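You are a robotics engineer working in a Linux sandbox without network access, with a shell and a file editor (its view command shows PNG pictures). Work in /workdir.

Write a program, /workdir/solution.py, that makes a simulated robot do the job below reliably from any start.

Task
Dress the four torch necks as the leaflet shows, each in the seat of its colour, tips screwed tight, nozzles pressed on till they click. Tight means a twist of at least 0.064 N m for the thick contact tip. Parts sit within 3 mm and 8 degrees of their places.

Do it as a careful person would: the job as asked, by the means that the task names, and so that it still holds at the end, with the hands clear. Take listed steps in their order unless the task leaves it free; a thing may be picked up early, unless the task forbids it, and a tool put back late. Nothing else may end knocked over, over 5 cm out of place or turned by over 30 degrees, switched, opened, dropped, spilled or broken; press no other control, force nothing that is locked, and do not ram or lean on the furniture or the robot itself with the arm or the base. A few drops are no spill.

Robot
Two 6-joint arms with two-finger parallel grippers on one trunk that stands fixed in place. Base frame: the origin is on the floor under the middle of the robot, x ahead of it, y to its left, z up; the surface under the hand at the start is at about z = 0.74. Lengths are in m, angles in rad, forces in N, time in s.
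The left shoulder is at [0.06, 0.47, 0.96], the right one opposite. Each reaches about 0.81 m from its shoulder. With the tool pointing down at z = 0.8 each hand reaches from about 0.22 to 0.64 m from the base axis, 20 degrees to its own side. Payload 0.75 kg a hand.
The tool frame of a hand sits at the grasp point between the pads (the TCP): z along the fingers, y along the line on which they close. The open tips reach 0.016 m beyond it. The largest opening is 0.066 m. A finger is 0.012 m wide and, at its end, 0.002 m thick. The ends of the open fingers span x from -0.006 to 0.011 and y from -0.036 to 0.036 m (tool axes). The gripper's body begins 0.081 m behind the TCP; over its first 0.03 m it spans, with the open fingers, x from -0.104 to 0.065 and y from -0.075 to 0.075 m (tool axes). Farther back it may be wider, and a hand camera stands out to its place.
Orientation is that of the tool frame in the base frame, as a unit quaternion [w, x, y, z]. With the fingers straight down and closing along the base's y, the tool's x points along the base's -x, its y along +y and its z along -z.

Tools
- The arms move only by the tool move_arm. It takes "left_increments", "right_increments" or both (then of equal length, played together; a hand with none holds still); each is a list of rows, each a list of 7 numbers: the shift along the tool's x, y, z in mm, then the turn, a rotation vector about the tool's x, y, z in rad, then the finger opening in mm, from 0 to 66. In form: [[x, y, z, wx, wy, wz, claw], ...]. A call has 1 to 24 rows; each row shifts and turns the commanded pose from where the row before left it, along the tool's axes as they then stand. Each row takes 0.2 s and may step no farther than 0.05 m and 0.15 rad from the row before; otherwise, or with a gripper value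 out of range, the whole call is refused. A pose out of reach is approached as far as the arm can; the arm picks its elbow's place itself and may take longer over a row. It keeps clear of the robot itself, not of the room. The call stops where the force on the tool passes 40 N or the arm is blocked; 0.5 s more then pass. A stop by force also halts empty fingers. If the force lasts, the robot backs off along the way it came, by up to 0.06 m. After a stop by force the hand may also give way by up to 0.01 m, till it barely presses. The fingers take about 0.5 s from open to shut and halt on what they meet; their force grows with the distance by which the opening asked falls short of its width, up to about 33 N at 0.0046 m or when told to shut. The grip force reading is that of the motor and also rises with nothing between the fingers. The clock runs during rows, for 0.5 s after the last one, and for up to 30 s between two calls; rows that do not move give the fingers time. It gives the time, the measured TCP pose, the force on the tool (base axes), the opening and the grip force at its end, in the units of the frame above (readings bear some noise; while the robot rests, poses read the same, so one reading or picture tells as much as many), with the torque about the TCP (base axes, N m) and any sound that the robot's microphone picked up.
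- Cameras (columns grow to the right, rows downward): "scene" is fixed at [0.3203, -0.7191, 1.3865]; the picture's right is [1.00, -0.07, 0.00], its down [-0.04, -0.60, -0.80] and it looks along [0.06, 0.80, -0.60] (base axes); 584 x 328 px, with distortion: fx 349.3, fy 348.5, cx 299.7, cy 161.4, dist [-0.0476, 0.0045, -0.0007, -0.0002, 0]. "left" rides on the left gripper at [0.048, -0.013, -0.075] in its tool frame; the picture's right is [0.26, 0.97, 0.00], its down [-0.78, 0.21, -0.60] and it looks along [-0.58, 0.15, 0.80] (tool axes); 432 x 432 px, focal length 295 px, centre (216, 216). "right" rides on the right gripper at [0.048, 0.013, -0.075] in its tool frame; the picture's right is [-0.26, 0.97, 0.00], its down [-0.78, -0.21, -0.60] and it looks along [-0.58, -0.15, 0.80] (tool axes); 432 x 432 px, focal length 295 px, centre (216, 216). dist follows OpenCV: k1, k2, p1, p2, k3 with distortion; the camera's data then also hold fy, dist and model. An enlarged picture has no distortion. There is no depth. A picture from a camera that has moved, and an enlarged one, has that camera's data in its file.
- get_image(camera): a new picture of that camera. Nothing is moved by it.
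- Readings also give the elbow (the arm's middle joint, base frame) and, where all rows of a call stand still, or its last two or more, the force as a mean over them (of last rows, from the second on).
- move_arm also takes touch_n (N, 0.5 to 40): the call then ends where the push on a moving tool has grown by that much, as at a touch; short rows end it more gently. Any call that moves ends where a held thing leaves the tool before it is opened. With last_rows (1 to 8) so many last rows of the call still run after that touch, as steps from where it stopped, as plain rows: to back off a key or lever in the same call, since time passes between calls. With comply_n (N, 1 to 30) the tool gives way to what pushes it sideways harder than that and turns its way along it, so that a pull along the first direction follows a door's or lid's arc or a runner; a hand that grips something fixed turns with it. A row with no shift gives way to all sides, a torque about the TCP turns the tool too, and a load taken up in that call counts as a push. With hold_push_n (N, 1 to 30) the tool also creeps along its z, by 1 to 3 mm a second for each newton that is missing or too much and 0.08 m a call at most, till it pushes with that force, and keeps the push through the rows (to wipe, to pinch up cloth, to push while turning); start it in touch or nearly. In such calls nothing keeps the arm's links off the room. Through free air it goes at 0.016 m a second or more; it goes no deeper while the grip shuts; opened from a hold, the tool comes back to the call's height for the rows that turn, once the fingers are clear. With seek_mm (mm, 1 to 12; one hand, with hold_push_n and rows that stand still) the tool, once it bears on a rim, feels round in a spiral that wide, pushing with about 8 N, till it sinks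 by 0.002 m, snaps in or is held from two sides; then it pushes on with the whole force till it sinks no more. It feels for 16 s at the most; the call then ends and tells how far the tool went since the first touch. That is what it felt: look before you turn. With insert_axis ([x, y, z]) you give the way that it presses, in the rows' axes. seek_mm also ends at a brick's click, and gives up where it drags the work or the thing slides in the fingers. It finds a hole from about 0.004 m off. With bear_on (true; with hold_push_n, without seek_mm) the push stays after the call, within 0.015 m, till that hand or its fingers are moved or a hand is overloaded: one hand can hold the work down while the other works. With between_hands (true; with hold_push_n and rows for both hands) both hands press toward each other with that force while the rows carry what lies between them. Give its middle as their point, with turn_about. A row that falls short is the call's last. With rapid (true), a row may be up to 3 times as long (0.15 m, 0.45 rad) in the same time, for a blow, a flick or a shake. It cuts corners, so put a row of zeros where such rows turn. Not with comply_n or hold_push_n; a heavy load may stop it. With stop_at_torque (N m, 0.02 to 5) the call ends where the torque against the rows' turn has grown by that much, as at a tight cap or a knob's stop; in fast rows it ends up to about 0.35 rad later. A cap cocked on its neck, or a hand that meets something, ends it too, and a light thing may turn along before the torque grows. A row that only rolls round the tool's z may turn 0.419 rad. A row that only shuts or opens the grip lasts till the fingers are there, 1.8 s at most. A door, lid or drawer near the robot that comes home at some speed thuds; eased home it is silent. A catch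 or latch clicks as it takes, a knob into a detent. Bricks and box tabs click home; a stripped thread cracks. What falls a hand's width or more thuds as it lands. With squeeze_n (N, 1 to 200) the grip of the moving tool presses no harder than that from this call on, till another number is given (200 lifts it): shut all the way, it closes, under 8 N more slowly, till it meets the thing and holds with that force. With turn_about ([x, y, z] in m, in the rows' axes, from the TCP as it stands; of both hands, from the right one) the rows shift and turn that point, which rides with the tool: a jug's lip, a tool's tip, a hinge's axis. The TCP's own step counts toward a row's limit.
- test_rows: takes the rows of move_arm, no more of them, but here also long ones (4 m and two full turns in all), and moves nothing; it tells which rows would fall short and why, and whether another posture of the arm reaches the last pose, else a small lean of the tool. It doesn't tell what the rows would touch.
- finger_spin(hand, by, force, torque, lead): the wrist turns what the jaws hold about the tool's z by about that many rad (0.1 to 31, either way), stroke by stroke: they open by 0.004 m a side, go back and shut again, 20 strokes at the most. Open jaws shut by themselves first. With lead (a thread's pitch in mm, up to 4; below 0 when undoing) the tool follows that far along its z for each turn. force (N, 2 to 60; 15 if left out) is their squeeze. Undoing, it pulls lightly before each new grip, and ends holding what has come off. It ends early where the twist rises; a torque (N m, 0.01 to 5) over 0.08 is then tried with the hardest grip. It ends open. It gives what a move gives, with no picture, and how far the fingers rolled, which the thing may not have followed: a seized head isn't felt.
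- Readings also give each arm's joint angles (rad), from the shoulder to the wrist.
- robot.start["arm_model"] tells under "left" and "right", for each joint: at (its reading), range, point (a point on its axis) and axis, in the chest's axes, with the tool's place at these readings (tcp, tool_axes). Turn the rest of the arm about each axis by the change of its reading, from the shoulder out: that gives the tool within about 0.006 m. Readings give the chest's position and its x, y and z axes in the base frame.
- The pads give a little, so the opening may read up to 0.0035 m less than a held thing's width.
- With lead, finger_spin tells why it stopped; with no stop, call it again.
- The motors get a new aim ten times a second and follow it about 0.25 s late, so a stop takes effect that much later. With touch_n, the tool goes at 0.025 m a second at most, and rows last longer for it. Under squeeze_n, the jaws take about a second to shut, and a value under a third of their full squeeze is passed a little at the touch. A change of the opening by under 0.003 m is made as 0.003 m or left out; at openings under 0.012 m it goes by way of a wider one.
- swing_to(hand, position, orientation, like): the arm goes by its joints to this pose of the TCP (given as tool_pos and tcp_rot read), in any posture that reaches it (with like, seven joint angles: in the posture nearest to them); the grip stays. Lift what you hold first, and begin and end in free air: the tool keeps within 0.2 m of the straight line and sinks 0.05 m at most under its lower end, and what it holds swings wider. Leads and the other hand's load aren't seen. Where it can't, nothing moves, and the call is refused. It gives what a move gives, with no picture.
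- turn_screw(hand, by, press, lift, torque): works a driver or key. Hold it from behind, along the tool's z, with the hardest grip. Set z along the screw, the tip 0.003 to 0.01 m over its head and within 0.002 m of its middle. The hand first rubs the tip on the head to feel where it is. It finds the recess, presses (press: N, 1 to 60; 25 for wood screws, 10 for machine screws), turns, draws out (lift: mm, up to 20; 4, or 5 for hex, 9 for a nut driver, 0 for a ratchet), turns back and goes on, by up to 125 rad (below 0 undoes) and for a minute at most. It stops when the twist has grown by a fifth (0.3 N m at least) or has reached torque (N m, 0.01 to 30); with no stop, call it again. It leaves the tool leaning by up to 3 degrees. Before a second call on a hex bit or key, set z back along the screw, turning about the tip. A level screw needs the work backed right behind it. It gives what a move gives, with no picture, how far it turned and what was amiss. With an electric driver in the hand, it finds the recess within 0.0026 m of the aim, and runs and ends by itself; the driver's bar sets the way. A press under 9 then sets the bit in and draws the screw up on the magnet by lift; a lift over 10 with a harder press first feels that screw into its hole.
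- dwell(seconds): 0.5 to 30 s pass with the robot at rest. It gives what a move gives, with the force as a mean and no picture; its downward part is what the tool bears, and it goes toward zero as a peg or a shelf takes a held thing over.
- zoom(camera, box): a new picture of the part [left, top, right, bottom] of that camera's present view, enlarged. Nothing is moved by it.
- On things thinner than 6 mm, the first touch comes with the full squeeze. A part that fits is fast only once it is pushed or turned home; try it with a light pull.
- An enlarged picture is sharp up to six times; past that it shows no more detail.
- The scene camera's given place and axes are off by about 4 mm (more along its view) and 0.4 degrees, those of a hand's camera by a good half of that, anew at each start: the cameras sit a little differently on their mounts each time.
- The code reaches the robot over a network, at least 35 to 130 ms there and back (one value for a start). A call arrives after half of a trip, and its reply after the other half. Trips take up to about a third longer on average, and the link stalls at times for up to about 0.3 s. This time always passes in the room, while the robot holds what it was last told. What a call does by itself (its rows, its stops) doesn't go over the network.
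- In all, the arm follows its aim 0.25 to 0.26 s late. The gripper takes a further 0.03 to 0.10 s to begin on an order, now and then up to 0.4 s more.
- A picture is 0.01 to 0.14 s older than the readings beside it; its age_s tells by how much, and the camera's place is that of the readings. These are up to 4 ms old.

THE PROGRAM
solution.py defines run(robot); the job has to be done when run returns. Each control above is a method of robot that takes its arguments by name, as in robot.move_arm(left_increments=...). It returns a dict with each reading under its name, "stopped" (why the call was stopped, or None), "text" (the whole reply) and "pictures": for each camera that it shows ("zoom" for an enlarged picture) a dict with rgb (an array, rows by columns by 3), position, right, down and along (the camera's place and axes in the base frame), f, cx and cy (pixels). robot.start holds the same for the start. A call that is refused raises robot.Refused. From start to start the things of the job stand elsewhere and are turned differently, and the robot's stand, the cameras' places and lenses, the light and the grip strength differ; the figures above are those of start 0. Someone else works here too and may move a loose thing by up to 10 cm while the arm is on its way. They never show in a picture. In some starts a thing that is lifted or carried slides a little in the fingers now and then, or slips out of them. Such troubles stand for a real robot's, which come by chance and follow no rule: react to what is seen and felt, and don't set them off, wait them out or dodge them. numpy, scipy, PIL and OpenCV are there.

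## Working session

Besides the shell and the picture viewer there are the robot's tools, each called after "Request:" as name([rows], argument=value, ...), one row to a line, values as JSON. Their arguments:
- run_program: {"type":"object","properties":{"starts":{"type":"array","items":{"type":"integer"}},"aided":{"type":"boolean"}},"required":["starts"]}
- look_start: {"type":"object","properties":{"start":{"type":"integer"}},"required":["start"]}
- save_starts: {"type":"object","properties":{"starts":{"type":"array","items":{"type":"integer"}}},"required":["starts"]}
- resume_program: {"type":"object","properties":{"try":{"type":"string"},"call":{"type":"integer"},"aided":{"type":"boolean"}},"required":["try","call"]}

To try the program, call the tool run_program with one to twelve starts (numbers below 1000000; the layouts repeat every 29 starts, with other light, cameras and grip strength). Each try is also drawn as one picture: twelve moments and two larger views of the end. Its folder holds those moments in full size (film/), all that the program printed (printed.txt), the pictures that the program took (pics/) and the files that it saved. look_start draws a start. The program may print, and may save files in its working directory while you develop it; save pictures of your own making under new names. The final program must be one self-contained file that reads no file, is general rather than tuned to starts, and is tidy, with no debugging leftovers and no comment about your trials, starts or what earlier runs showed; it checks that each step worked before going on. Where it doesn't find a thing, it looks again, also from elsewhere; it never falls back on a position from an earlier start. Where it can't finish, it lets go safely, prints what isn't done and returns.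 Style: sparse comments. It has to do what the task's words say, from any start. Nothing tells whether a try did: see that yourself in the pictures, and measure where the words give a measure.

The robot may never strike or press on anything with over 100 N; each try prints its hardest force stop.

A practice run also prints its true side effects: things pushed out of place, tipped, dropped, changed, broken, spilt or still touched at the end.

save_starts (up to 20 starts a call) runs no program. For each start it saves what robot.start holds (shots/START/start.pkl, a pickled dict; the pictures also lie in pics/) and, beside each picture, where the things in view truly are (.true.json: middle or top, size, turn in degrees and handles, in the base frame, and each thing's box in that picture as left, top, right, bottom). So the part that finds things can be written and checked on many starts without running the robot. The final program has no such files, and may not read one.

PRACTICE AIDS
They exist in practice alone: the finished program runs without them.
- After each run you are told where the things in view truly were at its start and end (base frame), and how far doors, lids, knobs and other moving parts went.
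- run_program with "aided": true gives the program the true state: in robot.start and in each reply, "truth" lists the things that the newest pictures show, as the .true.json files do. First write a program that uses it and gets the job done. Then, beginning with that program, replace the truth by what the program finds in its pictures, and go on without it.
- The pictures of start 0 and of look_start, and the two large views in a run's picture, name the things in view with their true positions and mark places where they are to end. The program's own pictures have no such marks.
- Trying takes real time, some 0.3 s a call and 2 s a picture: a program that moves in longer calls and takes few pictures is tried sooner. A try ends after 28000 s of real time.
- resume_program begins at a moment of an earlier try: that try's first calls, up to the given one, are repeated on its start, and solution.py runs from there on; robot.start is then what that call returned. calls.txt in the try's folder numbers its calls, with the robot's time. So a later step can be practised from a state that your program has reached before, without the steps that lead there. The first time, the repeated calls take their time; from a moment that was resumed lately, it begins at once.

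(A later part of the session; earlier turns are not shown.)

```bash
cd /workdir && ls && wc -l src/*.py && cat mk && cat r1.py r2.py
```

```text
__pycache__
ba.pkl
ba.py
ba2.py
cal.py
cal2.py
d007.pkl
e1.py
e10.py
e11.py
e12.py
e13.py
e14.py
e15.py
e16.py
e17.py
e18.py
e19.py
e2.py
e20.py
e21.py
e3.py
e4.py
e5.py
e6.py
e7.py
e8.py
e9.py
fing.py
leaf.pkl
lg.py
lib.py
m.py
mk
mm.py
mont.py
off.py
pics
plot.py
r1.py
r2.py
rect.py
runs
shots
solution.py
src
src_old1
src_old2
start0
t1.py
t10.py
t11.py
t12.py
t13.py
t14.py
t15.py
t2.py
t20.py
t21.py
t22.py
t23.py
t24.py
t25.py
t26.py
t27.py
t28.py
t29.py
t3.py
t30.py
t4.py
t5.py
t6.py
t7.py
t8.py
t9.py
v
x1.py
x2.py
x3.py
   238 src/arm.py
    68 src/bench.py
   149 src/dev.py
   181 src/find.py
   265 src/job.py
   151 src/kin.py
   120 src/parts.py
   230 src/plan.py
   178 src/shapes.py
   387 src/skills.py
   184 src/view.py
   111 src/world.py
  2262 total
#!/bin/bash
cd /workdir
S=""; for m in kin view shapes world arm bench parts find plan skills job; do [ -f src/$m.py ] && S="$S src/$m.py"; done
cat $S src/dev.py > lib.py
cat lib.py "$@" > solution.py; python -m py_compile solution.py

def run(robot):
    job = Job(robot)
    try:
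        job.get_bearings()
        job.work()
    except Exception:
        traceback.print_exc(file=sys.stdout)
    print('cpu', time.process_time(), 'calls', len(LOG))

def run(robot):
    job = resumed(robot, '/workdir/runs/029_start0/state0214.pkl')
    arm = job.arms[1]; st = job.world.seats[1]; neck = job.world.stack(st)[0]
    for az, g, mode in ((35, 3, 'force'), (35, 3, 'shoulder'), (35, 3, 'force2')):
        T = pose(rz(np.radians(az)), neck.T[:3, 3]) @ GRASPS[NECK][g]
        T = job.reach_for(neck, Hold(0, arm, T, -1, 0.033, 0))
        arm.width = arm.grip(0); T = arm.T
        def show(tag):
            print(mode, tag, (offset(T, arm.T) * [1e3, 1e3, 1e3, 57.3, 57.3, 57.3]).round(1), arm.reading('ft_force'))
        try:
            if mode == 'force':
                for f in (3, 6, 9, 12, 16, 20):
                    arm.glide(shifted(T, (arm.T[2, 3] - T[2, 3] + 0.001) * EZ), force=f * EZ); show(f)
                    if arm.T[2, 3] - T[2, 3] > 0.012: break
            elif mode == 'force2':
                for f in (5, 10, 15, 20):
                    arm.glide(shifted(arm.T, 0.001 * EZ), force=f * EZ); show(f)
                    if arm.T[2, 3] - T[2, 3] > 0.012: break
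            else:
                q = arm.q
                for f in (0.3, 0.6, 0.9, 1.2, 1.6):
                    arm.follow([q - np.radians(f) * np.eye(6)[1]], force=0 * EZ); show(f)
                    if arm.T[2, 3] - T[2, 3] > 0.012: break
        except Setback as e:
            print(e); show('stop')
        arm.glide(shifted(T, 0.004 * EZ), 0.003, force=0 * EZ); show('back')
        arm.grip(0.034); arm.resync(); job.withdraw(arm)
```

```bash
cd /workdir && cat src/kin.py src/arm.py
```

```text
import collections
import copy
import functools

import numpy as np
import cv2
from scipy.optimize import linear_sum_assignment
from scipy.spatial import ConvexHull
from scipy.spatial.transform import Rotation

HANDS = ("left", "right")
SIGN = {"left": np.array([-1, 1, 1, -1, 1, -1.0]), "right": np.ones(6)}
SHOULDER = {"left": np.array([0.06, 0.47, 0.96]), "right": np.array([0.06, -0.47, 0.96])}
Q_LOW = np.array([-3.05, -1.81, 0.04, -3.05, -1.83, -3.05])
Q_HIGH = np.array([3.05, 1.22, 3.10, 3.05, 2.19, 3.05])
ELBOW_X, UPPER, FORE, HAND = 0.0595, 0.3, 0.3, 0.1998
EX, EY, EZ = np.eye(3)


def unit(v):
    return np.asarray(v, float) / np.linalg.norm(v, axis=-1, keepdims=True)


def rot(v):
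    return cv2.Rodrigues(np.asarray(v, float))[0]


def turn(a, i, j):
    R = np.zeros(np.shape(a) + (3, 3))
    R[..., i, i] = R[..., j, j] = np.cos(a)
    R[..., j, i] = np.sin(a)
    R[..., i, j] = -R[..., j, i]
    R[..., 3 - i - j, 3 - i - j] = 1
    return R


def rx(a):
    return turn(a, 1, 2)


def ry(a):
    return turn(a, 2, 0)


def rz(a):
    return turn(a, 0, 1)


def rotvec(R):
    return Rotation.from_matrix(R).as_rotvec()


def wrap(a, period=2 * np.pi):
    return (a + period / 2) % period - period / 2


def pose(R=np.eye(3), p=(0, 0, 0)):
    T = np.zeros(np.broadcast_shapes(np.shape(R)[:-2], np.shape(p)[:-1]) + (4, 4))
    T[..., :3, :3], T[..., :3, 3], T[..., 3, 3] = R, p, 1
    return T


def inv(T):
    R = np.swapaxes(T[..., :3, :3], -1, -2)
    return pose(R, -(R @ T[..., :3, 3:])[..., 0])


def apply(T, X):
    X = np.asarray(X, float)
    p = T[..., :3, 3]
    return X @ np.swapaxes(T[..., :3, :3], -1, -2) + (p if X.ndim == 1 else p[..., None, :])


def shifted(T, d):
    return pose(T[..., :3, :3], T[..., :3, 3] + d)


def backed(T, d):
    return shifted(T, -d * T[..., :3, 2])


def nudged(T, x):
    """T turned about its own origin by x[3:] and shifted by x[:3], in the outer axes."""
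    return pose(rot(x[3:6]) @ T[:3, :3], T[:3, 3] + x[:3])


def offset(A, B):
    """The nudge that takes pose A to pose B."""
    R = B[..., :3, :3] @ np.swapaxes(A[..., :3, :3], -1, -2)
    return np.concatenate([B[..., :3, 3] - A[..., :3, 3], rotvec(R)], -1)


def chain(hand, q):
    """Elbow, wrist, the axes of the six joints and the tool's pose."""
    q = np.moveaxis(np.asarray(q, float), -1, 0)
    base = rz(q[0])
    elbow = SHOULDER[hand] + base @ ry(q[1]) @ (ELBOW_X, 0, UPPER)
    fore = base @ ry(q[1] + q[2])
    wrist = elbow + fore[..., 2] * FORE
    rolled = fore @ rz(q[3])
    R = rolled @ ry(q[4]) @ rz(q[5])
    axes = base[..., 2], base[..., 1], base[..., 1], fore[..., 2], rolled[..., 1], R[..., 2]
    return elbow, wrist, axes, pose(R, wrist + R[..., 2] * HAND)


def fk(hand, q):
    return chain(hand, q)[3]


def jacobian(hand, q, point=(0, 0, 0)):
    """How a point of the tool moves with each joint."""
    elbow, wrist, axes, T = chain(hand, q)
    return np.cross(axes, apply(T, point) - np.array([SHOULDER[hand]] * 2 + [elbow] + [wrist] * 3)).T


def gravity_torques(hand, q):
    elbow, wrist, axes, T = chain(hand, q)
    upper, fore, tool = elbow - SHOULDER[hand], wrist - elbow, T[..., :3, :3] @ (-0.008, 0, 0.09)
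    moments = {4: 0.75 * tool, 2: 0.75 * tool + 1.175 * fore, 1: 0.75 * tool + 1.175 * fore + 2.03 * upper}
    out = np.zeros(np.shape(q))
    for j, m in moments.items():
        out[..., j] = 9.81 * (m[..., 0] * axes[j][..., 1] - m[..., 1] * axes[j][..., 0])
    return out


def ik(hand, T, flip):
    """Joints for a tool pose, with the wrist bent one way (flip = 1) or the other (-1); NaN beyond the arm's length."""
    w = T[..., :3, 3] - T[..., :3, 2] * HAND - SHOULDER[hand]
    a, lean = np.hypot(ELBOW_X, UPPER), np.arctan2(ELBOW_X, UPPER)
    c = ((w ** 2).sum(-1) - a * a - FORE ** 2) / (2 * a * FORE)
    bend = np.arccos(np.where(np.abs(c) < 1, c, np.nan))
    q0, q2 = np.arctan2(w[..., 1], w[..., 0]), bend + lean
    q1 = np.arctan2(np.hypot(w[..., 0], w[..., 1]), w[..., 2]) - np.arctan2(FORE * np.sin(bend), a + FORE * np.cos(bend)) - lean
    W = ry(-q1 - q2) @ rz(-q0) @ T[..., :3, :3]
    return np.stack([q0, q1, q2, np.arctan2(flip * W[..., 1, 2], flip * W[..., 0, 2]), flip * np.arccos(np.clip(W[..., 2, 2], -1, 1)),
                     np.arctan2(flip * W[..., 2, 1], -flip * W[..., 2, 0])], -1)


def ease(q):
    """From 0 at a joint limit or a singular posture to 1 well away from them; -1 out of reach."""
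    parts = [np.abs(q[..., 4]) / 0.5, (q[..., 2] - 0.42) / 0.45, np.minimum(q - Q_LOW, Q_HIGH - q).min(-1) / 0.4]
    return np.nan_to_num(np.minimum(np.min(parts, 0), 1), nan=-1)


def aim(azimuth, tilt, roll=0.0):
    """Tool axes: fingers down, leaned by tilt toward the azimuth, then rolled about their own length."""
    return rz(azimuth) @ ry(np.pi - tilt) @ rz(roll)


def combinations(*values):
    return [g.ravel() for g in np.meshgrid(*values, indexing="ij")]


class Link:
    """The robot and its newest readings."""

    def __init__(self, robot):
        self.robot, self.now = robot, robot.start

    def call(self, name, **args):
        reply = getattr(self.robot, name)(**args)
        if "clock" in reply:
            self.now = reply
        return reply


class Arm:
    """One arm. Joint vectors are readings; poses are true ones in the world frame, by way of the calibration."""

    # Spread of the errors: joint offsets, base pose, tool pose, sag of shoulder, elbow and wrist.
    SPREAD = np.array([.02, .01, .01, .06, .03, .06, .04, .04, .004, .008, .008, .1,
                       .001, .001, .001, .003, .003, .003, .0003, .001, .001])
    SLACK = np.radians([0.28, 0.72, 0.4, 0.15, 0.15, 0.2])
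    DEAD = np.radians([0.02, 0.03, 0.04, 0.12, 0.12, 0.3])
    TRUST = np.array([0.7, 0.65, 0.6, 0.4, 0.4, 0.4])
    STIFFNESS = np.array([110, 250, 220, 80, 95, 30])
    DROOP = np.radians([0, 0.7, -0.1, 0.3, 0, 0])

    def __init__(self, link, hand):
        self.link, self.hand = link, hand
        self.origin, self.errors, self.sights = np.eye(4), np.zeros(len(self.SPREAD)), []
        self.lens = View(link.now["pictures"][hand])
        self.mount = self.given_mount = inv(self.read_pose()) @ self.lens.given
        self.claw, self.held, self.width, self.clicks = 66.0, None, 0, 0
        self.rest = ik(hand, pose(aim(0, 0), SHOULDER[hand] + (0.22, 0, 0.09)), 1)
        self.resync()

    def reading(self, name):
        return self.link.now[f"{self.hand}_{name}"]

    def read_pose(self):
        return pose(Rotation.from_quat(np.roll(self.reading("tcp_rot"), -1)).as_matrix(), self.reading("tool_pos"))

    def joints_at(self, T):
        rough = np.delete(self.reading("joint angles"), 2) * SIGN[self.hand]
        q = ik(self.hand, T, np.copysign(1, rough[4]))
        return q if np.abs(q - rough).max() < 0.03 else rough

    @property
    def q(self):
        return self.joints_at(self.read_pose())

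    @property
    def T(self):
        return self.model(self.q)

    @property
    def shoulder(self):
        return apply(self.origin, SHOULDER[self.hand] + self.errors[6:9])

    def resync(self, lead=0):
        """Infers the commanded joints from the readings and from how far each command leads its joint."""
        self.droop = self.DROOP.copy()
        self.cmd = self.q - self.droop + lead

    def base(self, x):
        s = SHOULDER[self.hand]
        return self.origin @ nudged(pose(p=s), x[6:12]) @ pose(p=-s)

    def bend(self, q, x):
        return x[:6] + gravity_torques(self.hand, q) * (0, x[18], x[19], 0, x[20], 0)

    def model(self, q, x=None):
        x = self.errors if x is None else x
        return self.base(x) @ fk(self.hand, q + self.bend(q, x)) @ nudged(np.eye(4), x[12:18])

    def reach(self, T, flip=None):
        """The readings at which the tool is truly at T. Without flip, the wrist stays as near as it can to where it is."""
        x = self.errors
        if flip is None:
            both = [self.reach(T, f) for f in (1, -1)]
            return both[int(np.abs(both[1] - self.q).sum() < np.abs(both[0] - self.q).sum())]
        q = ik(self.hand, inv(self.base(x)) @ T @ inv(nudged(np.eye(4), x[12:18])), flip)
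        return q - self.bend(q, x)

    def add_sight(self, view, information):
        """Takes in a view whose pose was fitted to the fixtures."""
        floor = np.diag([3e-4] * 3 + [1e-3] * 3) ** 2
        weight = np.linalg.cholesky(np.linalg.inv(np.linalg.inv(information + 1e-3 * np.eye(6)) + floor)).T
        self.sights.append((view.q, view.T, weight))
        self.fit_errors()

    def fit_errors(self):
        qs, cameras, weights = map(np.array, zip(*self.sights))

        def residuals(x):
            return (weights @ offset(cameras, self.model(qs, x) @ self.mount)[..., None]).ravel() / 2.5
        self.errors = solve(residuals, self.errors, self.SPREAD * 2.5, 0, 1, 4, len(qs) < 4)[0]

    def picture(self, box=None):
        if box is None:
            view = self.lens = View(self.link.call("get_image", camera=self.hand)["pictures"][self.hand])
        else:
            view = View(self.link.call("zoom", camera=self.hand, box=box)["pictures"]["zoom"], self.lens.gain)
        view.q = self.joints_at(view.given @ inv(self.given_mount))
        view.opening, view.arm, view.T = self.reading("opening"), self, self.mount
        view.blocked = view.covered([finger_corners(view.opening, side, FINGER[:4]) for side in (-1, 1)])
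        view.T = self.model(view.q) @ self.mount
        return view

    def close_up(self, X, size):
        """An enlarged picture of a patch of the given size around X."""
        lens, camera = self.lens, self.T @ self.mount
        half = np.clip(size / 2 * lens.f[0] / apply(inv(camera), X)[2], lens.w / 12, lens.w / 2 - 1)
        centre = np.clip(lens.project(X, camera), half, lens.w - half)
        return self.picture([*map(float, centre - half), *map(float, centre + half)])

    def fit_mount(self, views):
        """Places the camera on the hand by the edges of the own fingers."""
        x = np.zeros(6)
        for reach in (12, 8, 5, 3, 2):
            found = []
            for v in views:
                E = finger_edges(v.opening)
                i, uv, n = v.find_edges(E, reach, nudged(self.given_mount, x), False)
                found.append((v, E[i, :3], uv, n))

            def residuals(y):
                T = nudged(self.given_mount, y)
                return np.concatenate([((v.project(X, T) - uv) * n).sum(1) for v, X, uv, n in found])
            x, r, _ = solve(residuals, x, [0.0015] * 3 + [0.003] * 3, 0, max(0.5, reach / 3), 2)
        self.mount = nudged(self.given_mount, x)
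        return np.mean(np.abs(r) < 0.6)

    @property
    def slipped(self):
        return self.held is not None and self.reading("opening") < self.width - 0.003

    def send(self, path, **options):
        """Plays a list of commanded joint vectors; tells whether a stop that was asked for has ended it."""
        poses = fk(self.hand, [self.cmd] + list(path))
        steps = inv(poses[:-1]) @ poses[1:]
        rows = np.column_stack([1e3 * steps[:, :3, 3], rotvec(steps[:, :3, :3]), np.full(len(steps), self.claw)]).tolist()
        for i in range(0, len(rows), 24):
            reply = self.link.call("move_arm", **{f"{self.hand}_increments": rows[i:i + 24]}, **options)
            self.clicks += any(line.startswith("heard") and ("snap" in line or "click" in line) for line in reply["text"].splitlines())
            self.cmd = path[min(i + 24, len(rows)) - 1]
            if reply["stopped"]:
                self.cmd, self.droop = self.q, self.DROOP.copy()
                if "stop_at_torque" in options or "seek_mm" in options:
                    return True
                raise Setback(reply["stopped"])
            if self.slipped:
                raise Setback(f"the {self.held} has slipped")
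        return False

    def follow(self, targets, step=0.045, force=None, point=(0, 0, 0), **options):
        """Leads the joints through these readings, with their friction allowed for.

        In touch with something, force is what a point of the tool is to exert at the end.
        """
        path, last, start = [], self.cmd, self.q
        at = start
        for q in targets:
            move = np.where(np.abs(q - at) > self.DEAD, q - at, 0)
            at, lead = at + move, self.SLACK * np.sign(move)
            goal = at - self.droop + lead
            if force is not None:
                goal += (force @ self.base(self.errors)[:3, :3]) @ jacobian(self.hand, at, point) / self.STIFFNESS
            path += list(between(self.hand, last, goal, step, 0.14))
            last = goal
        stopped = self.send(path + [last], **options)
        if not stopped and force is None:
            seen = self.cmd - self.q + self.droop
            slid = (self.q - start) * np.sign(lead) > self.DEAD
            held = np.clip(seen, -self.SLACK, self.SLACK) - seen
            if np.abs(np.diff([start] + list(targets), axis=0)).sum(0).max() > 0.3:
                self.resync(lead)
            else:
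                self.droop += np.where(slid, self.TRUST * (lead - seen), held)
        return stopped

    def glide(self, T, step=0.02, **options):
        """Moves the tool to T along a straight line."""
        A, targets = self.T, [self.q]
        d = offset(A, T)
        n = int(max(np.linalg.norm(d[:3]) / step, np.linalg.norm(d[3:]) / 0.12)) + 1
        for i in range(1, n + 1):
            both = [self.reach(nudged(A, d * i / n), flip) for flip in (1, -1)]
            targets.append(min(both, key=lambda q: np.abs(q - targets[-1]).sum()))
        if np.isnan(targets).any():
            raise Setback("out of reach")
        self.follow(targets[1:], 1.5 * step, **options)

    def rates(self, point):
        return self.base(self.errors)[:3, :3] @ jacobian(self.hand, self.q, point)

    def home_in(self, point, goal, within, weights=np.eye(3), tries=6):
        """Brings a point of the tool to goal, with as few joints moved as will do."""
        for _ in range(tries):
            e, J = weights @ (goal - apply(self.T, point)), weights @ self.rates(point)
            if np.linalg.norm(e) < within:
                break
            moves = [np.linalg.pinv(J * (*use, 0, 0, 0), 0.02) @ e for use in np.ndindex(2, 2, 2)][1:]
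            self.follow([self.q + min(moves, key=lambda m: ((J @ m - e) ** 2).sum() + (np.abs(m) > 1e-9).sum() * 1e-7)])

    def sink(self, point, mouth, depth):
        """Lowers a point of the tool through mouth by the shoulder alone, so that the other joints' friction adds no error."""
        rate = self.rates(point)[:, 1]
        way = rate / -rate[2]
        self.home_in(point, mouth - 0.004 * way, 0.0004, np.eye(3) + np.outer(way + 0.3 * EZ, EZ))
        for extra in (0, 0.002):
            left = apply(self.T, point)[2] - mouth[2] + depth
            if left > 0.001:
                self.follow([self.q + (left + extra) / -rate[2] * np.eye(6)[1]], 0.006, np.zeros(3))

    def seek(self):
        """Feels round for the hole under what is held, and pushes into it."""
        self.send([self.cmd] * 2, hold_push_n=8, seek_mm=3, insert_axis=(-self.T[2, :3]).tolist())
        self.resync()

    def grip(self, opening, squeeze=200):
        self.claw = float(np.clip(1e3 * opening, 0, 66))
        self.send([self.cmd] * 2, squeeze_n=squeeze)
        return self.reading("opening")


def between(hand, a, b, step, angle):
    """Joint vectors from a to b whose tool poses are at most a step and an angle apart."""
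    n = 1
    while True:
        path = np.linspace(a, b, n + 1)
        poses = fk(hand, path)
        d = offset(poses[:-1], poses[1:])
        over = max(np.linalg.norm(d[:, :3], axis=1).max() / step, np.linalg.norm(d[:, 3:], axis=1).max() / angle,
                   np.abs(path[1] - path[0]).max() / (1.5 * angle))
        if over <= 1:
            return path[1:]
        n = max(n + 1, int(n * over))
```

```bash
cd /workdir && cat src/view.py src/shapes.py src/world.py
```

```text
BRIGHT, DARK, COLOURED, ANY, WARM = range(5)


class View:
    """A picture with its lens; T is the camera's pose, blocked marks pixels that show the own fingers."""

    def __init__(self, pic, gain=None):
        raw = np.asarray(pic["rgb"], np.float32)
        self.gain = self.grey_gain(raw) if gain is None else gain
        self.rgb = raw * self.gain
        self.h, self.w = raw.shape[:2]
        self.f = np.array([pic["f"], pic.get("fy", pic["f"])], float)
        self.c = np.array([pic["cx"], pic["cy"]], float)
        self.dist = np.asarray(pic["dist"], float) if pic.get("dist") is not None else None
        axes = np.column_stack([pic["right"], pic["down"], pic["along"]])
        self.T = self.given = pose(Rotation.from_matrix(axes).as_matrix(), pic["position"])
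        self.blocked = np.zeros((self.h, self.w), np.uint8)

    @staticmethod
    def grey_gain(raw):
        px = raw[::3, ::3].reshape(-1, 3)
        px = px[(px.min(1) > 70) & (px.max(1) < 245) & (np.ptp(px, axis=1) < 0.25 * px.max(1))]
        if len(px) < 200:
            return np.ones(3, np.float32)
        return (1 / np.median(px / px.mean(1, keepdims=True), axis=0)).astype(np.float32)

    def project(self, X, T=None):
        T = self.T if T is None else T
        P = (np.asarray(X, float) - T[:3, 3]) @ T[:3, :3]
        xy = P[..., :2] / np.maximum(P[..., 2:], 1e-3)
        if self.dist is not None:
            k1, k2, p1, p2, k3 = self.dist
            x, y = np.clip(xy[..., 0], -2, 2), np.clip(xy[..., 1], -2, 2)
            r2 = x * x + y * y
            g = 1 + r2 * (k1 + r2 * (k2 + r2 * k3))
            xy = np.stack([x * g + 2 * p1 * x * y + p2 * (r2 + 2 * x * x),
                           y * g + p1 * (r2 + 2 * y * y) + 2 * p2 * x * y], -1)
        return xy * self.f + self.c

    def rays(self, uv):
        uv = np.asarray(uv, float)
        xy = (uv - self.c) / self.f
        if self.dist is not None:
            xy = cv2.undistortPoints(xy.reshape(-1, 1, 2), np.eye(3), self.dist).reshape(uv.shape)
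        return np.concatenate([xy, np.ones_like(xy[..., :1])], -1) @ self.T[:3, :3].T

    def on_plane(self, uv, z):
        d = self.rays(uv)
        return self.T[:3, 3] + d * (z - self.T[2, 3]) / np.minimum(d[..., 2:], -1e-3)

    def depth(self, X):
        return (np.asarray(X) - self.T[:3, 3]) @ self.T[:3, 2]

    def sample(self, img, uv, border=cv2.BORDER_REPLICATE):
        m = np.clip(uv - 0.5, -1e4, 1e4).astype(np.float32).reshape(len(uv), -1, 2)
        out = cv2.remap(img, m, None, cv2.INTER_LINEAR, borderMode=border)
        return out.reshape(uv.shape[:-1] + img.shape[2:])

    def covered(self, solids):
        """Marks the blocked pixels and those that show one of these convex solids."""
        mask = self.blocked.copy()
        for X in solids:
            X = np.vstack([X, np.linspace(X, X.mean(0), 4).reshape(-1, 3)])
            X = X[self.depth(X) > 0.004]
            if len(X) > 2:
                hull = cv2.convexHull(np.clip(self.project(X), -2e4, 2e4).astype(np.int32))
                cv2.fillConvexPoly(mask, hull, 1)
                cv2.polylines(mask, [hull], True, 1, int(self.f[0] / 60) + 1)
        return mask

    def free(self, uv, masked=True):
        u, v = uv[..., 0], uv[..., 1]
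        inside = (u > 2) & (v > 2) & (u < self.w - 2) & (v < self.h - 2)
        if not masked:
            return inside
        return inside & (self.blocked[np.clip(v, 0, self.h - 1).astype(int), np.clip(u, 0, self.w - 1).astype(int)] == 0)

    def find_edges(self, E, reach, T=None, masked=True):
        """Looks across each model edge point for the picture's edge: indices, places, normals."""
        X, tangent, out, kind = E[:, :3], E[:, 3:6], E[:, 6:9], E[:, 9]
        uv = self.project(X, T)
        along = self.project(X + 1e-4 * tangent, T) - uv
        along /= np.linalg.norm(along, axis=1, keepdims=True) + 1e-12
        normal = np.column_stack([along[:, 1], -along[:, 0]])
        normal *= np.where(((self.project(X + 1e-4 * out, T) - uv) * normal).sum(1) < 0, -1, 1)[:, None]
        idx = np.flatnonzero(self.free(uv, masked))
        if not len(idx):
            return idx, np.zeros((0, 2)), np.zeros((0, 2))
        uv, along, normal, kind = uv[idx], along[idx], normal[idx], kind[idx, None]
        s = np.arange(-np.ceil(reach) - 2.5, np.ceil(reach) + 2.6, 0.5)
        grid = (uv[:, None, None] + s[None, :, None, None] * normal[:, None, None]
                + np.array([-1.2, 0, 1.2])[None, None, :, None] * along[:, None, None])
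        p = self.sample(self.rgb, grid).mean(2)
        p = np.concatenate([p, np.ptp(p, axis=2, keepdims=True)], 2)
        g = (p[:, :-4] + p[:, 1:-3] - p[:, 3:-1] - p[:, 4:]) / 3
        s = s[2:-2]
        lum = g[..., :3].mean(2)
        g = np.select([kind == BRIGHT, kind == DARK, kind == COLOURED, kind == WARM],
                      [lum, -lum, g[..., 3], g[..., 0] - g[..., 2]], np.sqrt((g[..., :3] ** 2).mean(2)))
        peak = (g[:, 1:-1] >= g[:, :-2]) & (g[:, 1:-1] > g[:, 2:])
        score = peak * np.sqrt(np.maximum(g[:, 1:-1], 0)) * np.exp(-0.5 * (s[1:-1] / reach) ** 2)
        k = score.argmax(1) + 1
        rows = np.arange(len(k))
        a, b, c = g[rows, k - 1], g[rows, k], g[rows, k + 1]
        found = uv + (s[k] + 0.25 * (a - c) / np.minimum(a - 2 * b + c, -1e-6))[:, None] * normal
        ok = (score.max(1) > 0) & (b > 3.5) & self.free(found, masked)
        return idx[ok], found[ok], normal[ok]


def edge_rows(X, tangent, out, kind):
    E = np.empty((len(X), 10))
    E[:, :3], E[:, 3:6], E[:, 6:9], E[:, 9] = X, tangent, out, kind
    return E


def moved(T, E):
    R = T[:3, :3].T
    return np.column_stack([apply(T, E[:, :3]), E[:, 3:6] @ R, E[:, 6:9] @ R, E[:, 9]])


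def line_edge(a, b, out, kind, n):
    a, b = np.asarray(a, float), np.asarray(b, float)
    return edge_rows(a + np.outer((np.arange(n) + 0.8) / (n + 0.6), b - a), unit(b - a), out, kind)


def circle_edge(centre, r, kind, n, way=1):
    a = (np.arange(n) + 0.5) * 2 * np.pi / n
    e = np.column_stack([np.cos(a), np.sin(a), 0 * a])
    return edge_rows(centre + r * e, np.cross(EZ, e), way * e, kind)


def rect_edge(centre, hx, hy, kind, nx, ny):
    c = np.asarray(centre, float)
    return np.vstack([line_edge(c + (s * hx, -hy, 0), c + (s * hx, hy, 0), s * EX, kind, ny) for s in (-1, 1)]
                     + [line_edge(c + (-hx, s * hy, 0), c + (hx, s * hy, 0), s * EY, kind, nx) for s in (-1, 1)])


def box_outline(lo, hi, eye, kind, counts, foot=True):
    """The outline of an axis-parallel box as seen from eye."""
    ends, out = np.array([lo, hi], float), []
    facing = np.array([eye < ends[0], eye > ends[1]])
    for k in range(3):
        i, j = (k + 1) % 3, (k + 2) % 3
        for si in (0, 1):
            for sj in (0, 1):
                if facing[si, i] != facing[sj, j]:
                    a, b, n = np.zeros(3), np.zeros(3), np.zeros(3)
                    a[[i, j, k]] = ends[si, i], ends[sj, j], ends[0, k]
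                    b[[i, j, k]] = ends[si, i], ends[sj, j], ends[1, k]
                    n[[i, j]] = 2 * si - 1, 2 * sj - 1
                    if foot or n[2] >= 0:
                        out.append(line_edge(a, b, n, kind, counts[k]))
    return np.vstack(out) if out else np.zeros((0, 10))


def behind_box(X, eye, lo, hi):
    d = X - eye
    d = np.where(np.abs(d) < 1e-9, 1e-9, d)
    t = np.sort(np.stack([(np.add(lo, 5e-4) - eye) / d, (np.subtract(hi, 5e-4) - eye) / d]), axis=0)
    return np.maximum(t[0].max(-1), 0) < np.minimum(t[1].min(-1), 1)


def behind_post(X, eye, xy, r, z0, z1):
    d = X - eye
    dz = np.where(np.abs(d[..., 2]) < 1e-9, 1e-9, d[..., 2])
    ta, tb = (z0 - eye[2]) / dz, (z1 - eye[2]) / dz
    lo, hi = np.maximum(np.minimum(ta, tb), 0), np.minimum(np.maximum(ta, tb), 1)
    e = np.asarray(xy) - eye[:2]
    t = np.clip(d[..., :2] @ e / np.maximum((d[..., :2] ** 2).sum(-1), 1e-12), lo, np.maximum(lo, hi))
    return (lo < hi) & (np.linalg.norm(t[..., None] * d[..., :2] - e, axis=-1) < r)


def solve(residuals, x, sigma, x0, scale, steps=4, plain=False):
    """Robust Gauss-Newton with a Gaussian prior; gives x, the residuals and the information."""
    x, sigma = np.array(x, float), np.asarray(sigma, float)
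    for _ in range(steps):
        r = residuals(x)
        J = np.column_stack([(residuals(x + 1e-6 * e) - r) / 1e-6 for e in np.eye(len(x))])
        w = np.ones(len(r)) / scale ** 2 / (1 if plain else (1 + (r / scale) ** 2) ** 2)
        H = J.T @ (J * w[:, None])
        x -= np.linalg.solve(H + np.diag(sigma ** -2), J.T @ (w * r) + (x - x0) / sigma ** 2)
    return x, residuals(x), H


# The world frame has the base's heights, its origin under the middle of the rail and y along the rail.
TABLE = 0.74
RAIL_TOP = 0.7715
RAIL = np.array([(-0.035, -0.145, TABLE), (0.035, 0.145, RAIL_TOP)])
TIP_REST = np.array([(-0.1289, -0.0949, TABLE), (-0.1011, 0.0949, 0.7516)])
HOLDER = np.array([(-0.1997, 0.2176, TABLE), (0.0797, 0.2725, 0.7628)])
RAIL_LUGS = np.array([(-0.012, -0.167, TABLE), (0.012, 0.167, 0.749)])
NEIGHBOURS = [np.array([(-0.3, -1, TABLE), (0.6, -0.44, 0.88)]), np.array([(-0.3, 0.46, TABLE), (0.6, 1, 0.85)])]
WORK_AREA = np.array([(-0.279, -0.357), (0.29, 0.42)])
LEAFLET_WIDTH = 0.42
POCKETS = np.array([(0.07 * i - 0.165, 0.245, 0.7436) for i in range(4)])
SEATS = np.array([(0, 0.072 * (1.5 - i), RAIL_TOP) for i in range(4)])
LABELS = SEATS + (-0.0254, 0, 0.0006)
FOOT = 0.0197


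def fixture_edges(eye):
    E = [box_outline(*TIP_REST, eye, COLOURED, (6, 24, 3)), box_outline(*HOLDER, eye, DARK, (24, 6, 3), False),
         rect_edge((0, 0, RAIL_TOP), *RAIL[1, :2], ANY, 8, 20)]
    for i in range(4):
        E += [rect_edge(LABELS[i], 0.0076, 0.0201, DARK, 3, 7), rect_edge(LABELS[i], 0.0057, 0.0182, BRIGHT, 3, 7),
              rect_edge(SEATS[i], 0.0075, 0.0097, DARK, 4, 4),
              circle_edge(np.array((-0.115, 0.048 * (1.5 - i), TIP_REST[1, 2])), 0.004, DARK, 10)]
    return np.vstack(E)


class Shape:
    """A body of revolution about z, with the origin at its lower end. Sizes are given in mm.

    profile: corners (r, z, look of the face that follows), round the section with the body on the left;
    posts: cylinders (r, z0, z1) that enclose it; marks: circles (r, z, outward r, outward z, look) on its faces.
    """

    def __init__(self, name, profile, posts, marks=()):
        self.name = name
        self.corners = 1e-3 * np.array([p[:2] for p in profile], float)
        self.looks = [p[2] for p in profile]
        self.posts = 1e-3 * np.array(posts, float)
        self.marks = marks
        self.radius, self.length = self.corners.max(0)
        d = np.roll(self.corners, -1, 0) - self.corners
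        self.normals = np.column_stack([d[:, 1], -d[:, 0]]) / np.linalg.norm(d, axis=1)[:, None]
        section = np.zeros((int(self.length * 1e4) + 12, int(self.radius * 1e4) + 12), np.uint8)
        cv2.fillPoly(section, [np.round(self.corners * 1e4 + (0, 5)).astype(np.int32)], 1)
        self.section = cv2.erode(section, np.ones((5, 5), np.uint8))
        self.shell = np.vstack([circle_edge(z * EZ, r, 0, 12)[:, :3] for r, z0, z1 in self.posts
                                for z in np.linspace(z0, z1, int((z1 - z0) / 0.009) + 2)])

    def distance(self, P):
        rho, z = np.hypot(P[..., 0], P[..., 1]), P[..., 2]
        out = np.inf
        for r, z0, z1 in self.posts:
            a, b = rho - r, np.maximum(z0 - z, z - z1)
            out = np.minimum(out, np.hypot(np.maximum(a, 0), np.maximum(b, 0)) + np.minimum(np.maximum(a, b), 0))
        return out

    def covers(self, T, X, eye):
        P, e = apply(inv(T), X), apply(inv(T), eye)
        return np.any([behind_post(P, e, (0, 0), r + 0.0006, z0, z1) for r, z0, z1 in self.posts], 0)

    def hides(self, X, eye):
        d = eye - X
        steps = np.arange(0.001, np.hypot(self.length, 2 * self.radius), 0.001)
        P = X[:, None] + steps[:, None] * (d / np.linalg.norm(d, axis=1)[:, None])[:, None]
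        rows = np.clip(P[..., 2] * 1e4 + 5, 0, len(self.section) - 1).astype(int)
        cols = np.minimum(np.hypot(P[..., 0], P[..., 1]) * 1e4, self.section.shape[1] - 1).astype(int)
        return self.section[rows, cols].any(1)

    def edges(self, eye, pitch):
        """The outline and the marks as seen from eye, in the body's frame."""
        E, far, side = [np.zeros((0, 10))], max(np.hypot(eye[0], eye[1]), 1e-6), np.arctan2(eye[1], eye[0])

        def ring(r, z, out, look):
            C = circle_edge(z * EZ, r, look, max(8, int(2 * np.pi * r / pitch)))
            radial = C[:, 6:9].copy()
            C[:, 6:9] = out[0] * radial + out[1] * EZ
            return C, lambda n: ((n[0] * radial + n[1] * EZ) * (eye - C[:, :3])).sum(1) > 0

        for k, ((r, z), n, look) in enumerate(zip(self.corners, self.normals, self.looks)):
            (r1, z1), before = self.corners[(k + 1) % len(self.corners)], self.normals[k - 1]
            if look is not None and n[0] > 0.5 and z1 - z > 0.003:
                c = (r - (eye[2] - z) * n[1] / n[0]) / far
                for a in (side - np.arccos(c), side + np.arccos(c)) if abs(c) < 0.97 else ():
                    e = rz(a)[:, 0]
                    E.append(line_edge(r * e + z * EZ, r1 * e + z1 * EZ, e, look, int((z1 - z) / pitch) + 1))
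            if look is not None and r > 0.002 and before[0] * n[1] - before[1] * n[0] > 0.3:
                C, facing = ring(r, z, before + n, look)
                E.append(C[facing(before) != facing(n)])
        for r, z, dr, dz, look in self.marks:
            C, facing = ring(1e-3 * r, 1e-3 * z, (dr, dz), look)
            E.append(C[facing((abs(dz), abs(dr)))])
        E = np.vstack(E)
        return E[~self.hides(E[:, :3], eye)]


NECK = Shape("neck", [(0, 0, None), (7, 0, None), (7, 19.9, None), (14, 19.9, ANY), (14, 26.9, ANY), (12, 29, ANY),
                      (12, 79, None), (14, 79, ANY), (14, 85, ANY), (10.5, 85, WARM), (10.5, 110.5, WARM),
                      (9, 112, WARM), (6.72, 112, WARM), (6.72, 133, WARM), (5.7, 134, WARM), (0, 134, None)],
             [(11, 0, 20), (14, 20, 28), (12, 28, 79), (14, 79, 85), (10.5, 85, 112), (6.8, 112, 134)],
             [(10.5, 85.1, 0, -1, WARM), (5.7, 134, 1, 0, ANY), (4.8, 134, -1, 0, ANY), (14, 26.9, 1, 0, ANY),
              (12, 29.1, 0, -1, COLOURED)])
RING = Shape("ring", [(11.8, 0, WARM), (14.5, 0, WARM), (15, 0.5, WARM), (15, 9.5, WARM), (14.5, 10, WARM),
                      (11.8, 10, None), (11, 9.2, WARM), (11, 0.8, WARM)], [(15, 0, 10)])
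DIFFUSER = Shape("diffuser", [(8, 0, ANY), (9.7, 0, ANY), (10.1, 0.4, ANY), (10.1, 18.7, BRIGHT), (9.7, 19.1, BRIGHT),
                              (8, 19.1, None), (7.2, 18.3, BRIGHT), (7.2, 0.8, None)], [(10.1, 0, 19)],
                 [(10.1, 18.75, 1, 0, BRIGHT), (7.4, 18.5, -1, 0, BRIGHT)])
TIP = Shape("tip", [(0, 0, None), (3.15, 0, WARM), (4, 1.6, None), (3.7, 2.2, WARM), (3.7, 8.5, None), (6, 8.5, WARM),
                    (6, 26.7, WARM), (3.5, 34.5, WARM), (0, 34.5, None)], [(4, 0, 8.5), (6, 8.5, 28), (5, 28, 34.5)])
NOZZLE = Shape("nozzle", [(11.7, 0, None), (13.8, 0, ANY), (13.8, 45.5, WARM), (10, 67.4, WARM), (7.5, 67.4, None),
                          (10.9, 45.5, None), (10.9, 0.8, None)], [(13.8, 0, 52), (12.3, 52, 67.4)],
               [(13.8, 45.5, 0, -1, WARM)])


# A finger's cross-sections in the tool frame: z, the range of x, the range of y beyond half the opening.
FINGER = 1e-3 * np.array([(16, -1.6, 8.4, 0, 2.2), (-20, -14, 17, 3.4, 18.5), (-38, -25, 27, 5.2, 27), (-52, -29, 30, 6.5, 28),
                          (-70, -21, 21, 7, 28)])
# Boxes of the right gripper's body: slide, camera, bracket, wrist.
BODY = 1e-3 * np.array([[(-25, -76, -100), (25, 76, -70)], [(25, 0, -92), (62, 27, -68)],
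                        [(-105, -26, -130), (-25, 26, -81)], [(-36, -32, -215), (28, 32, -100)]])


def finger_corners(opening, side, sections=FINGER):
    return np.array([(x, side * (opening / 2 + y), z) for z, x0, x1, y0, y1 in sections for x in (x0, x1) for y in (y0, y1)])


def finger_edges(opening):
    E = []
    for s in (-1, 1):
        a, b, c, d, e = 1e-3 * np.array([(8, 0, 16.1), (-1.2, 0, 16.1), (-21.1, 5.4, -40), (8.9, 3.4, 14), (16, 17.5, -20)]) \
            * (1, s, 1) + (0, s * opening / 2, 0)
        E += [line_edge(a, b, (0, -s, 1), DARK, 8), line_edge(b, c, (-1, -s, 0), DARK, 24),
              line_edge(d, e, (1, 0.3 * s, 0.5), DARK, 18)]
    return np.vstack(E)


def grid(*ranges):
    """Points on the faces of a box, given as (from, to, largest step) for each axis."""
    axes = [np.linspace(a, b, int(np.ceil(abs(b - a) / step)) + 1) for a, b, step in ranges]
    P = np.stack(np.meshgrid(*axes, indexing="ij"), -1)
    skin = np.ones(P.shape[:3], bool)
    skin[1:-1, 1:-1, 1:-1] = False
    return P[skin]


def finger_shell():
    P = []
    for z in 1e-3 * np.array([16, 13, 9, 5, 0, -6, -13, -20, -28, -36, -44, -52, -61]):
        x0, x1, y0, y1 = (np.interp(-z, -FINGER[:, 0], FINGER[:, k]) for k in (1, 2, 3, 4))
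        x0, x1 = min(x0, -0.004), max(x1, 0.011)
        step = 0.0052 if z > -0.001 else 0.011
        xs, ys = np.linspace(x0, x1, int((x1 - x0) / step) + 2), np.linspace(y0, y1, int((y1 - y0) / step) + 2)
        P += [(x, y, z) for x in xs for y in ys if x in (x0, x1) or y in (y0, y1)]
    return np.array(P)


FINGER_SHELL = finger_shell()
FINGER_PLANES = ConvexHull(finger_corners(0, 1)).equations
BODY_SHELL = np.vstack([grid(*[(a, b, 0.024 if lo[2] < -0.2 else 0.014) for a, b in zip(lo, hi)]) for lo, hi in BODY])


def gripper_shell(hand, opening):
    """Points on the gripper in the tool frame, and the room that each is to keep."""
    finger = FINGER_SHELL + opening / 2 * EY
    P = np.vstack([finger, finger * (1, -1, 1), BODY_SHELL * (1, 1 if hand == "right" else -1, 1)])
    return P, np.clip(0.03 * (0.016 - P[:, 2]), 0, 0.003)


def behind_fingers(X, eye, opening, margin=0.0006):
    hidden = np.zeros(len(X), bool)
    for side in (-1, 1):
        a, b = (P * (1, side, 1) - opening / 2 * EY for P in (eye, X))
        start = FINGER_PLANES[:, :3] @ a + FINGER_PLANES[:, 3] - margin
        slope = (b - a) @ FINGER_PLANES[:, :3].T
        t = -start / np.where(np.abs(slope) < 1e-12, 1e-12, slope)
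        hidden |= np.where(slope < 0, t, 0).max(1) < np.where(slope >= 0, t, 1).min(1)
    return hidden


class Setback(Exception):
    """A move or a check has failed; the job goes on from what can then be seen."""


class Station:
    """A seat or a pocket; T is the pose of a neck that stands in it."""

    def __init__(self, place, is_seat):
        self.T, self.is_seat, self.colour = pose(p=place), is_seat, None

    def __repr__(self):
        return f"the {self.colour} seat" if self.is_seat else "the holder"


class Thing:
    """A part: T is its pose in the world, or in the tool frame while it is held."""

    def __init__(self, shape, T, station=None):
        self.shape, self.T, self.station = shape, T, station
        self.colour, self.home, self.clicked, self.proud = None, False, False, 0
        self.turn_known = shape not in (NECK, TIP)

    def __repr__(self):
        return f"{self.colour or ''} {self.shape.name}".strip()

    @property
    def middle(self):
        return apply(self.T, self.shape.length / 2 * EZ)

    @property
    def upright(self):
        return abs(self.T[2, 2]) > 0.8


def box_distance(X, lo, hi):
    d = np.maximum(lo - X, X - hi)
    return np.sqrt((np.maximum(d, 0) ** 2).sum(-1)) + np.minimum(d.max(-1), 0)


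def corners(lo, hi):
    return np.column_stack(combinations(*zip(lo, hi)))


class Leaflet:
    """A wedge whose front leans back from the y axis of T, between two values of y."""

    def __init__(self, T, lo, hi, slope=1.05, height=0.27):
        self.T, self.span = T, (lo, hi)
        run = height / np.tan(slope)
        self.corners = apply(T, [(x, y, z) for y in self.span for x, z in ((0, 0), (run, height), (2 * run, 0))])
        self.planes = ConvexHull(self.corners).equations

    def distance(self, X):
        return (X @ self.planes[:, :3].T + self.planes[:, 3]).max(-1)


class World:
    def __init__(self):
        self.boxes = [RAIL, RAIL_LUGS, TIP_REST, HOLDER] + NEIGHBOURS
        self.leaflet = Leaflet(pose(p=(0.085, 0, TABLE)), -0.5, 0.6)
        self.seats = [Station(p - FOOT * EZ, True) for p in SEATS]
        self.pockets = [Station(p, False) for p in POCKETS]
        self.things = [Thing(NECK, s.T, s) for s in self.pockets]
        self.give = 0

    def stack(self, station):
        return [t for t in self.things if t.station is station]

    def loose(self, shape=None):
        return [t for t in self.things if t.station is None and shape in (None, t.shape)]

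    def missing(self, shape):
        return len(self.seats) - sum(t.shape is shape for t in self.things)

    def gaps(self, X, skip=(), floor=TABLE, within=0.035):
        """The distance of each point from the floor and all things; exact up to within. Loose things yield by give."""
        flat = np.reshape(X, (-1, 3))
        out = np.minimum(flat[:, 2] - floor, within)
        i = np.flatnonzero(flat[:, 0] > self.leaflet.corners[:, 0].min() - within)
        out[i] = np.minimum(out[i], self.leaflet.distance(flat[i]))
        low = np.flatnonzero(flat[:, 2] < 0.92 + within)
        P, d = flat[low], out[low]
        x, y, z = P.T.copy()

        def near(lo, hi):
            return np.flatnonzero((z < hi[2] + within) & (y > lo[1] - within) & (y < hi[1] + within)
                                  & (x > lo[0] - within) & (x < hi[0] + within))
        for lo, hi in self.boxes:
            i = near(lo, hi)
            d[i] = np.minimum(d[i], box_distance(P[i], lo, hi))
        for t in self.things:
            if t not in skip:
                ends = np.array([t.T[:3, 3], t.T[:3, 3] + t.shape.length * t.T[:3, 2]])
                i = near(ends.min(0) - t.shape.radius, ends.max(0) + t.shape.radius)
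                if len(i):
                    d[i] = np.minimum(d[i], t.shape.distance((P[i] - t.T[:3, 3]) @ t.T[:3, :3]) + self.give * (t.station is None))
        out[low] = d
        return out.reshape(np.shape(X)[:-1])

    def hidden(self, X, eye, skip=()):
        out = behind_box(X, eye, *RAIL) | behind_box(X, eye, *HOLDER) | behind_box(X, eye, *TIP_REST)
        if not len(X):
            return out
        centre = X.mean(0)
        ray, size = unit(centre - eye), np.linalg.norm(X - centre, axis=1).max()
        for t in self.things:
            if t not in skip and np.linalg.norm(np.cross(t.middle - eye, ray)) < size + t.shape.length:
                out |= t.shape.covers(t.T, X, eye)
        return out
```

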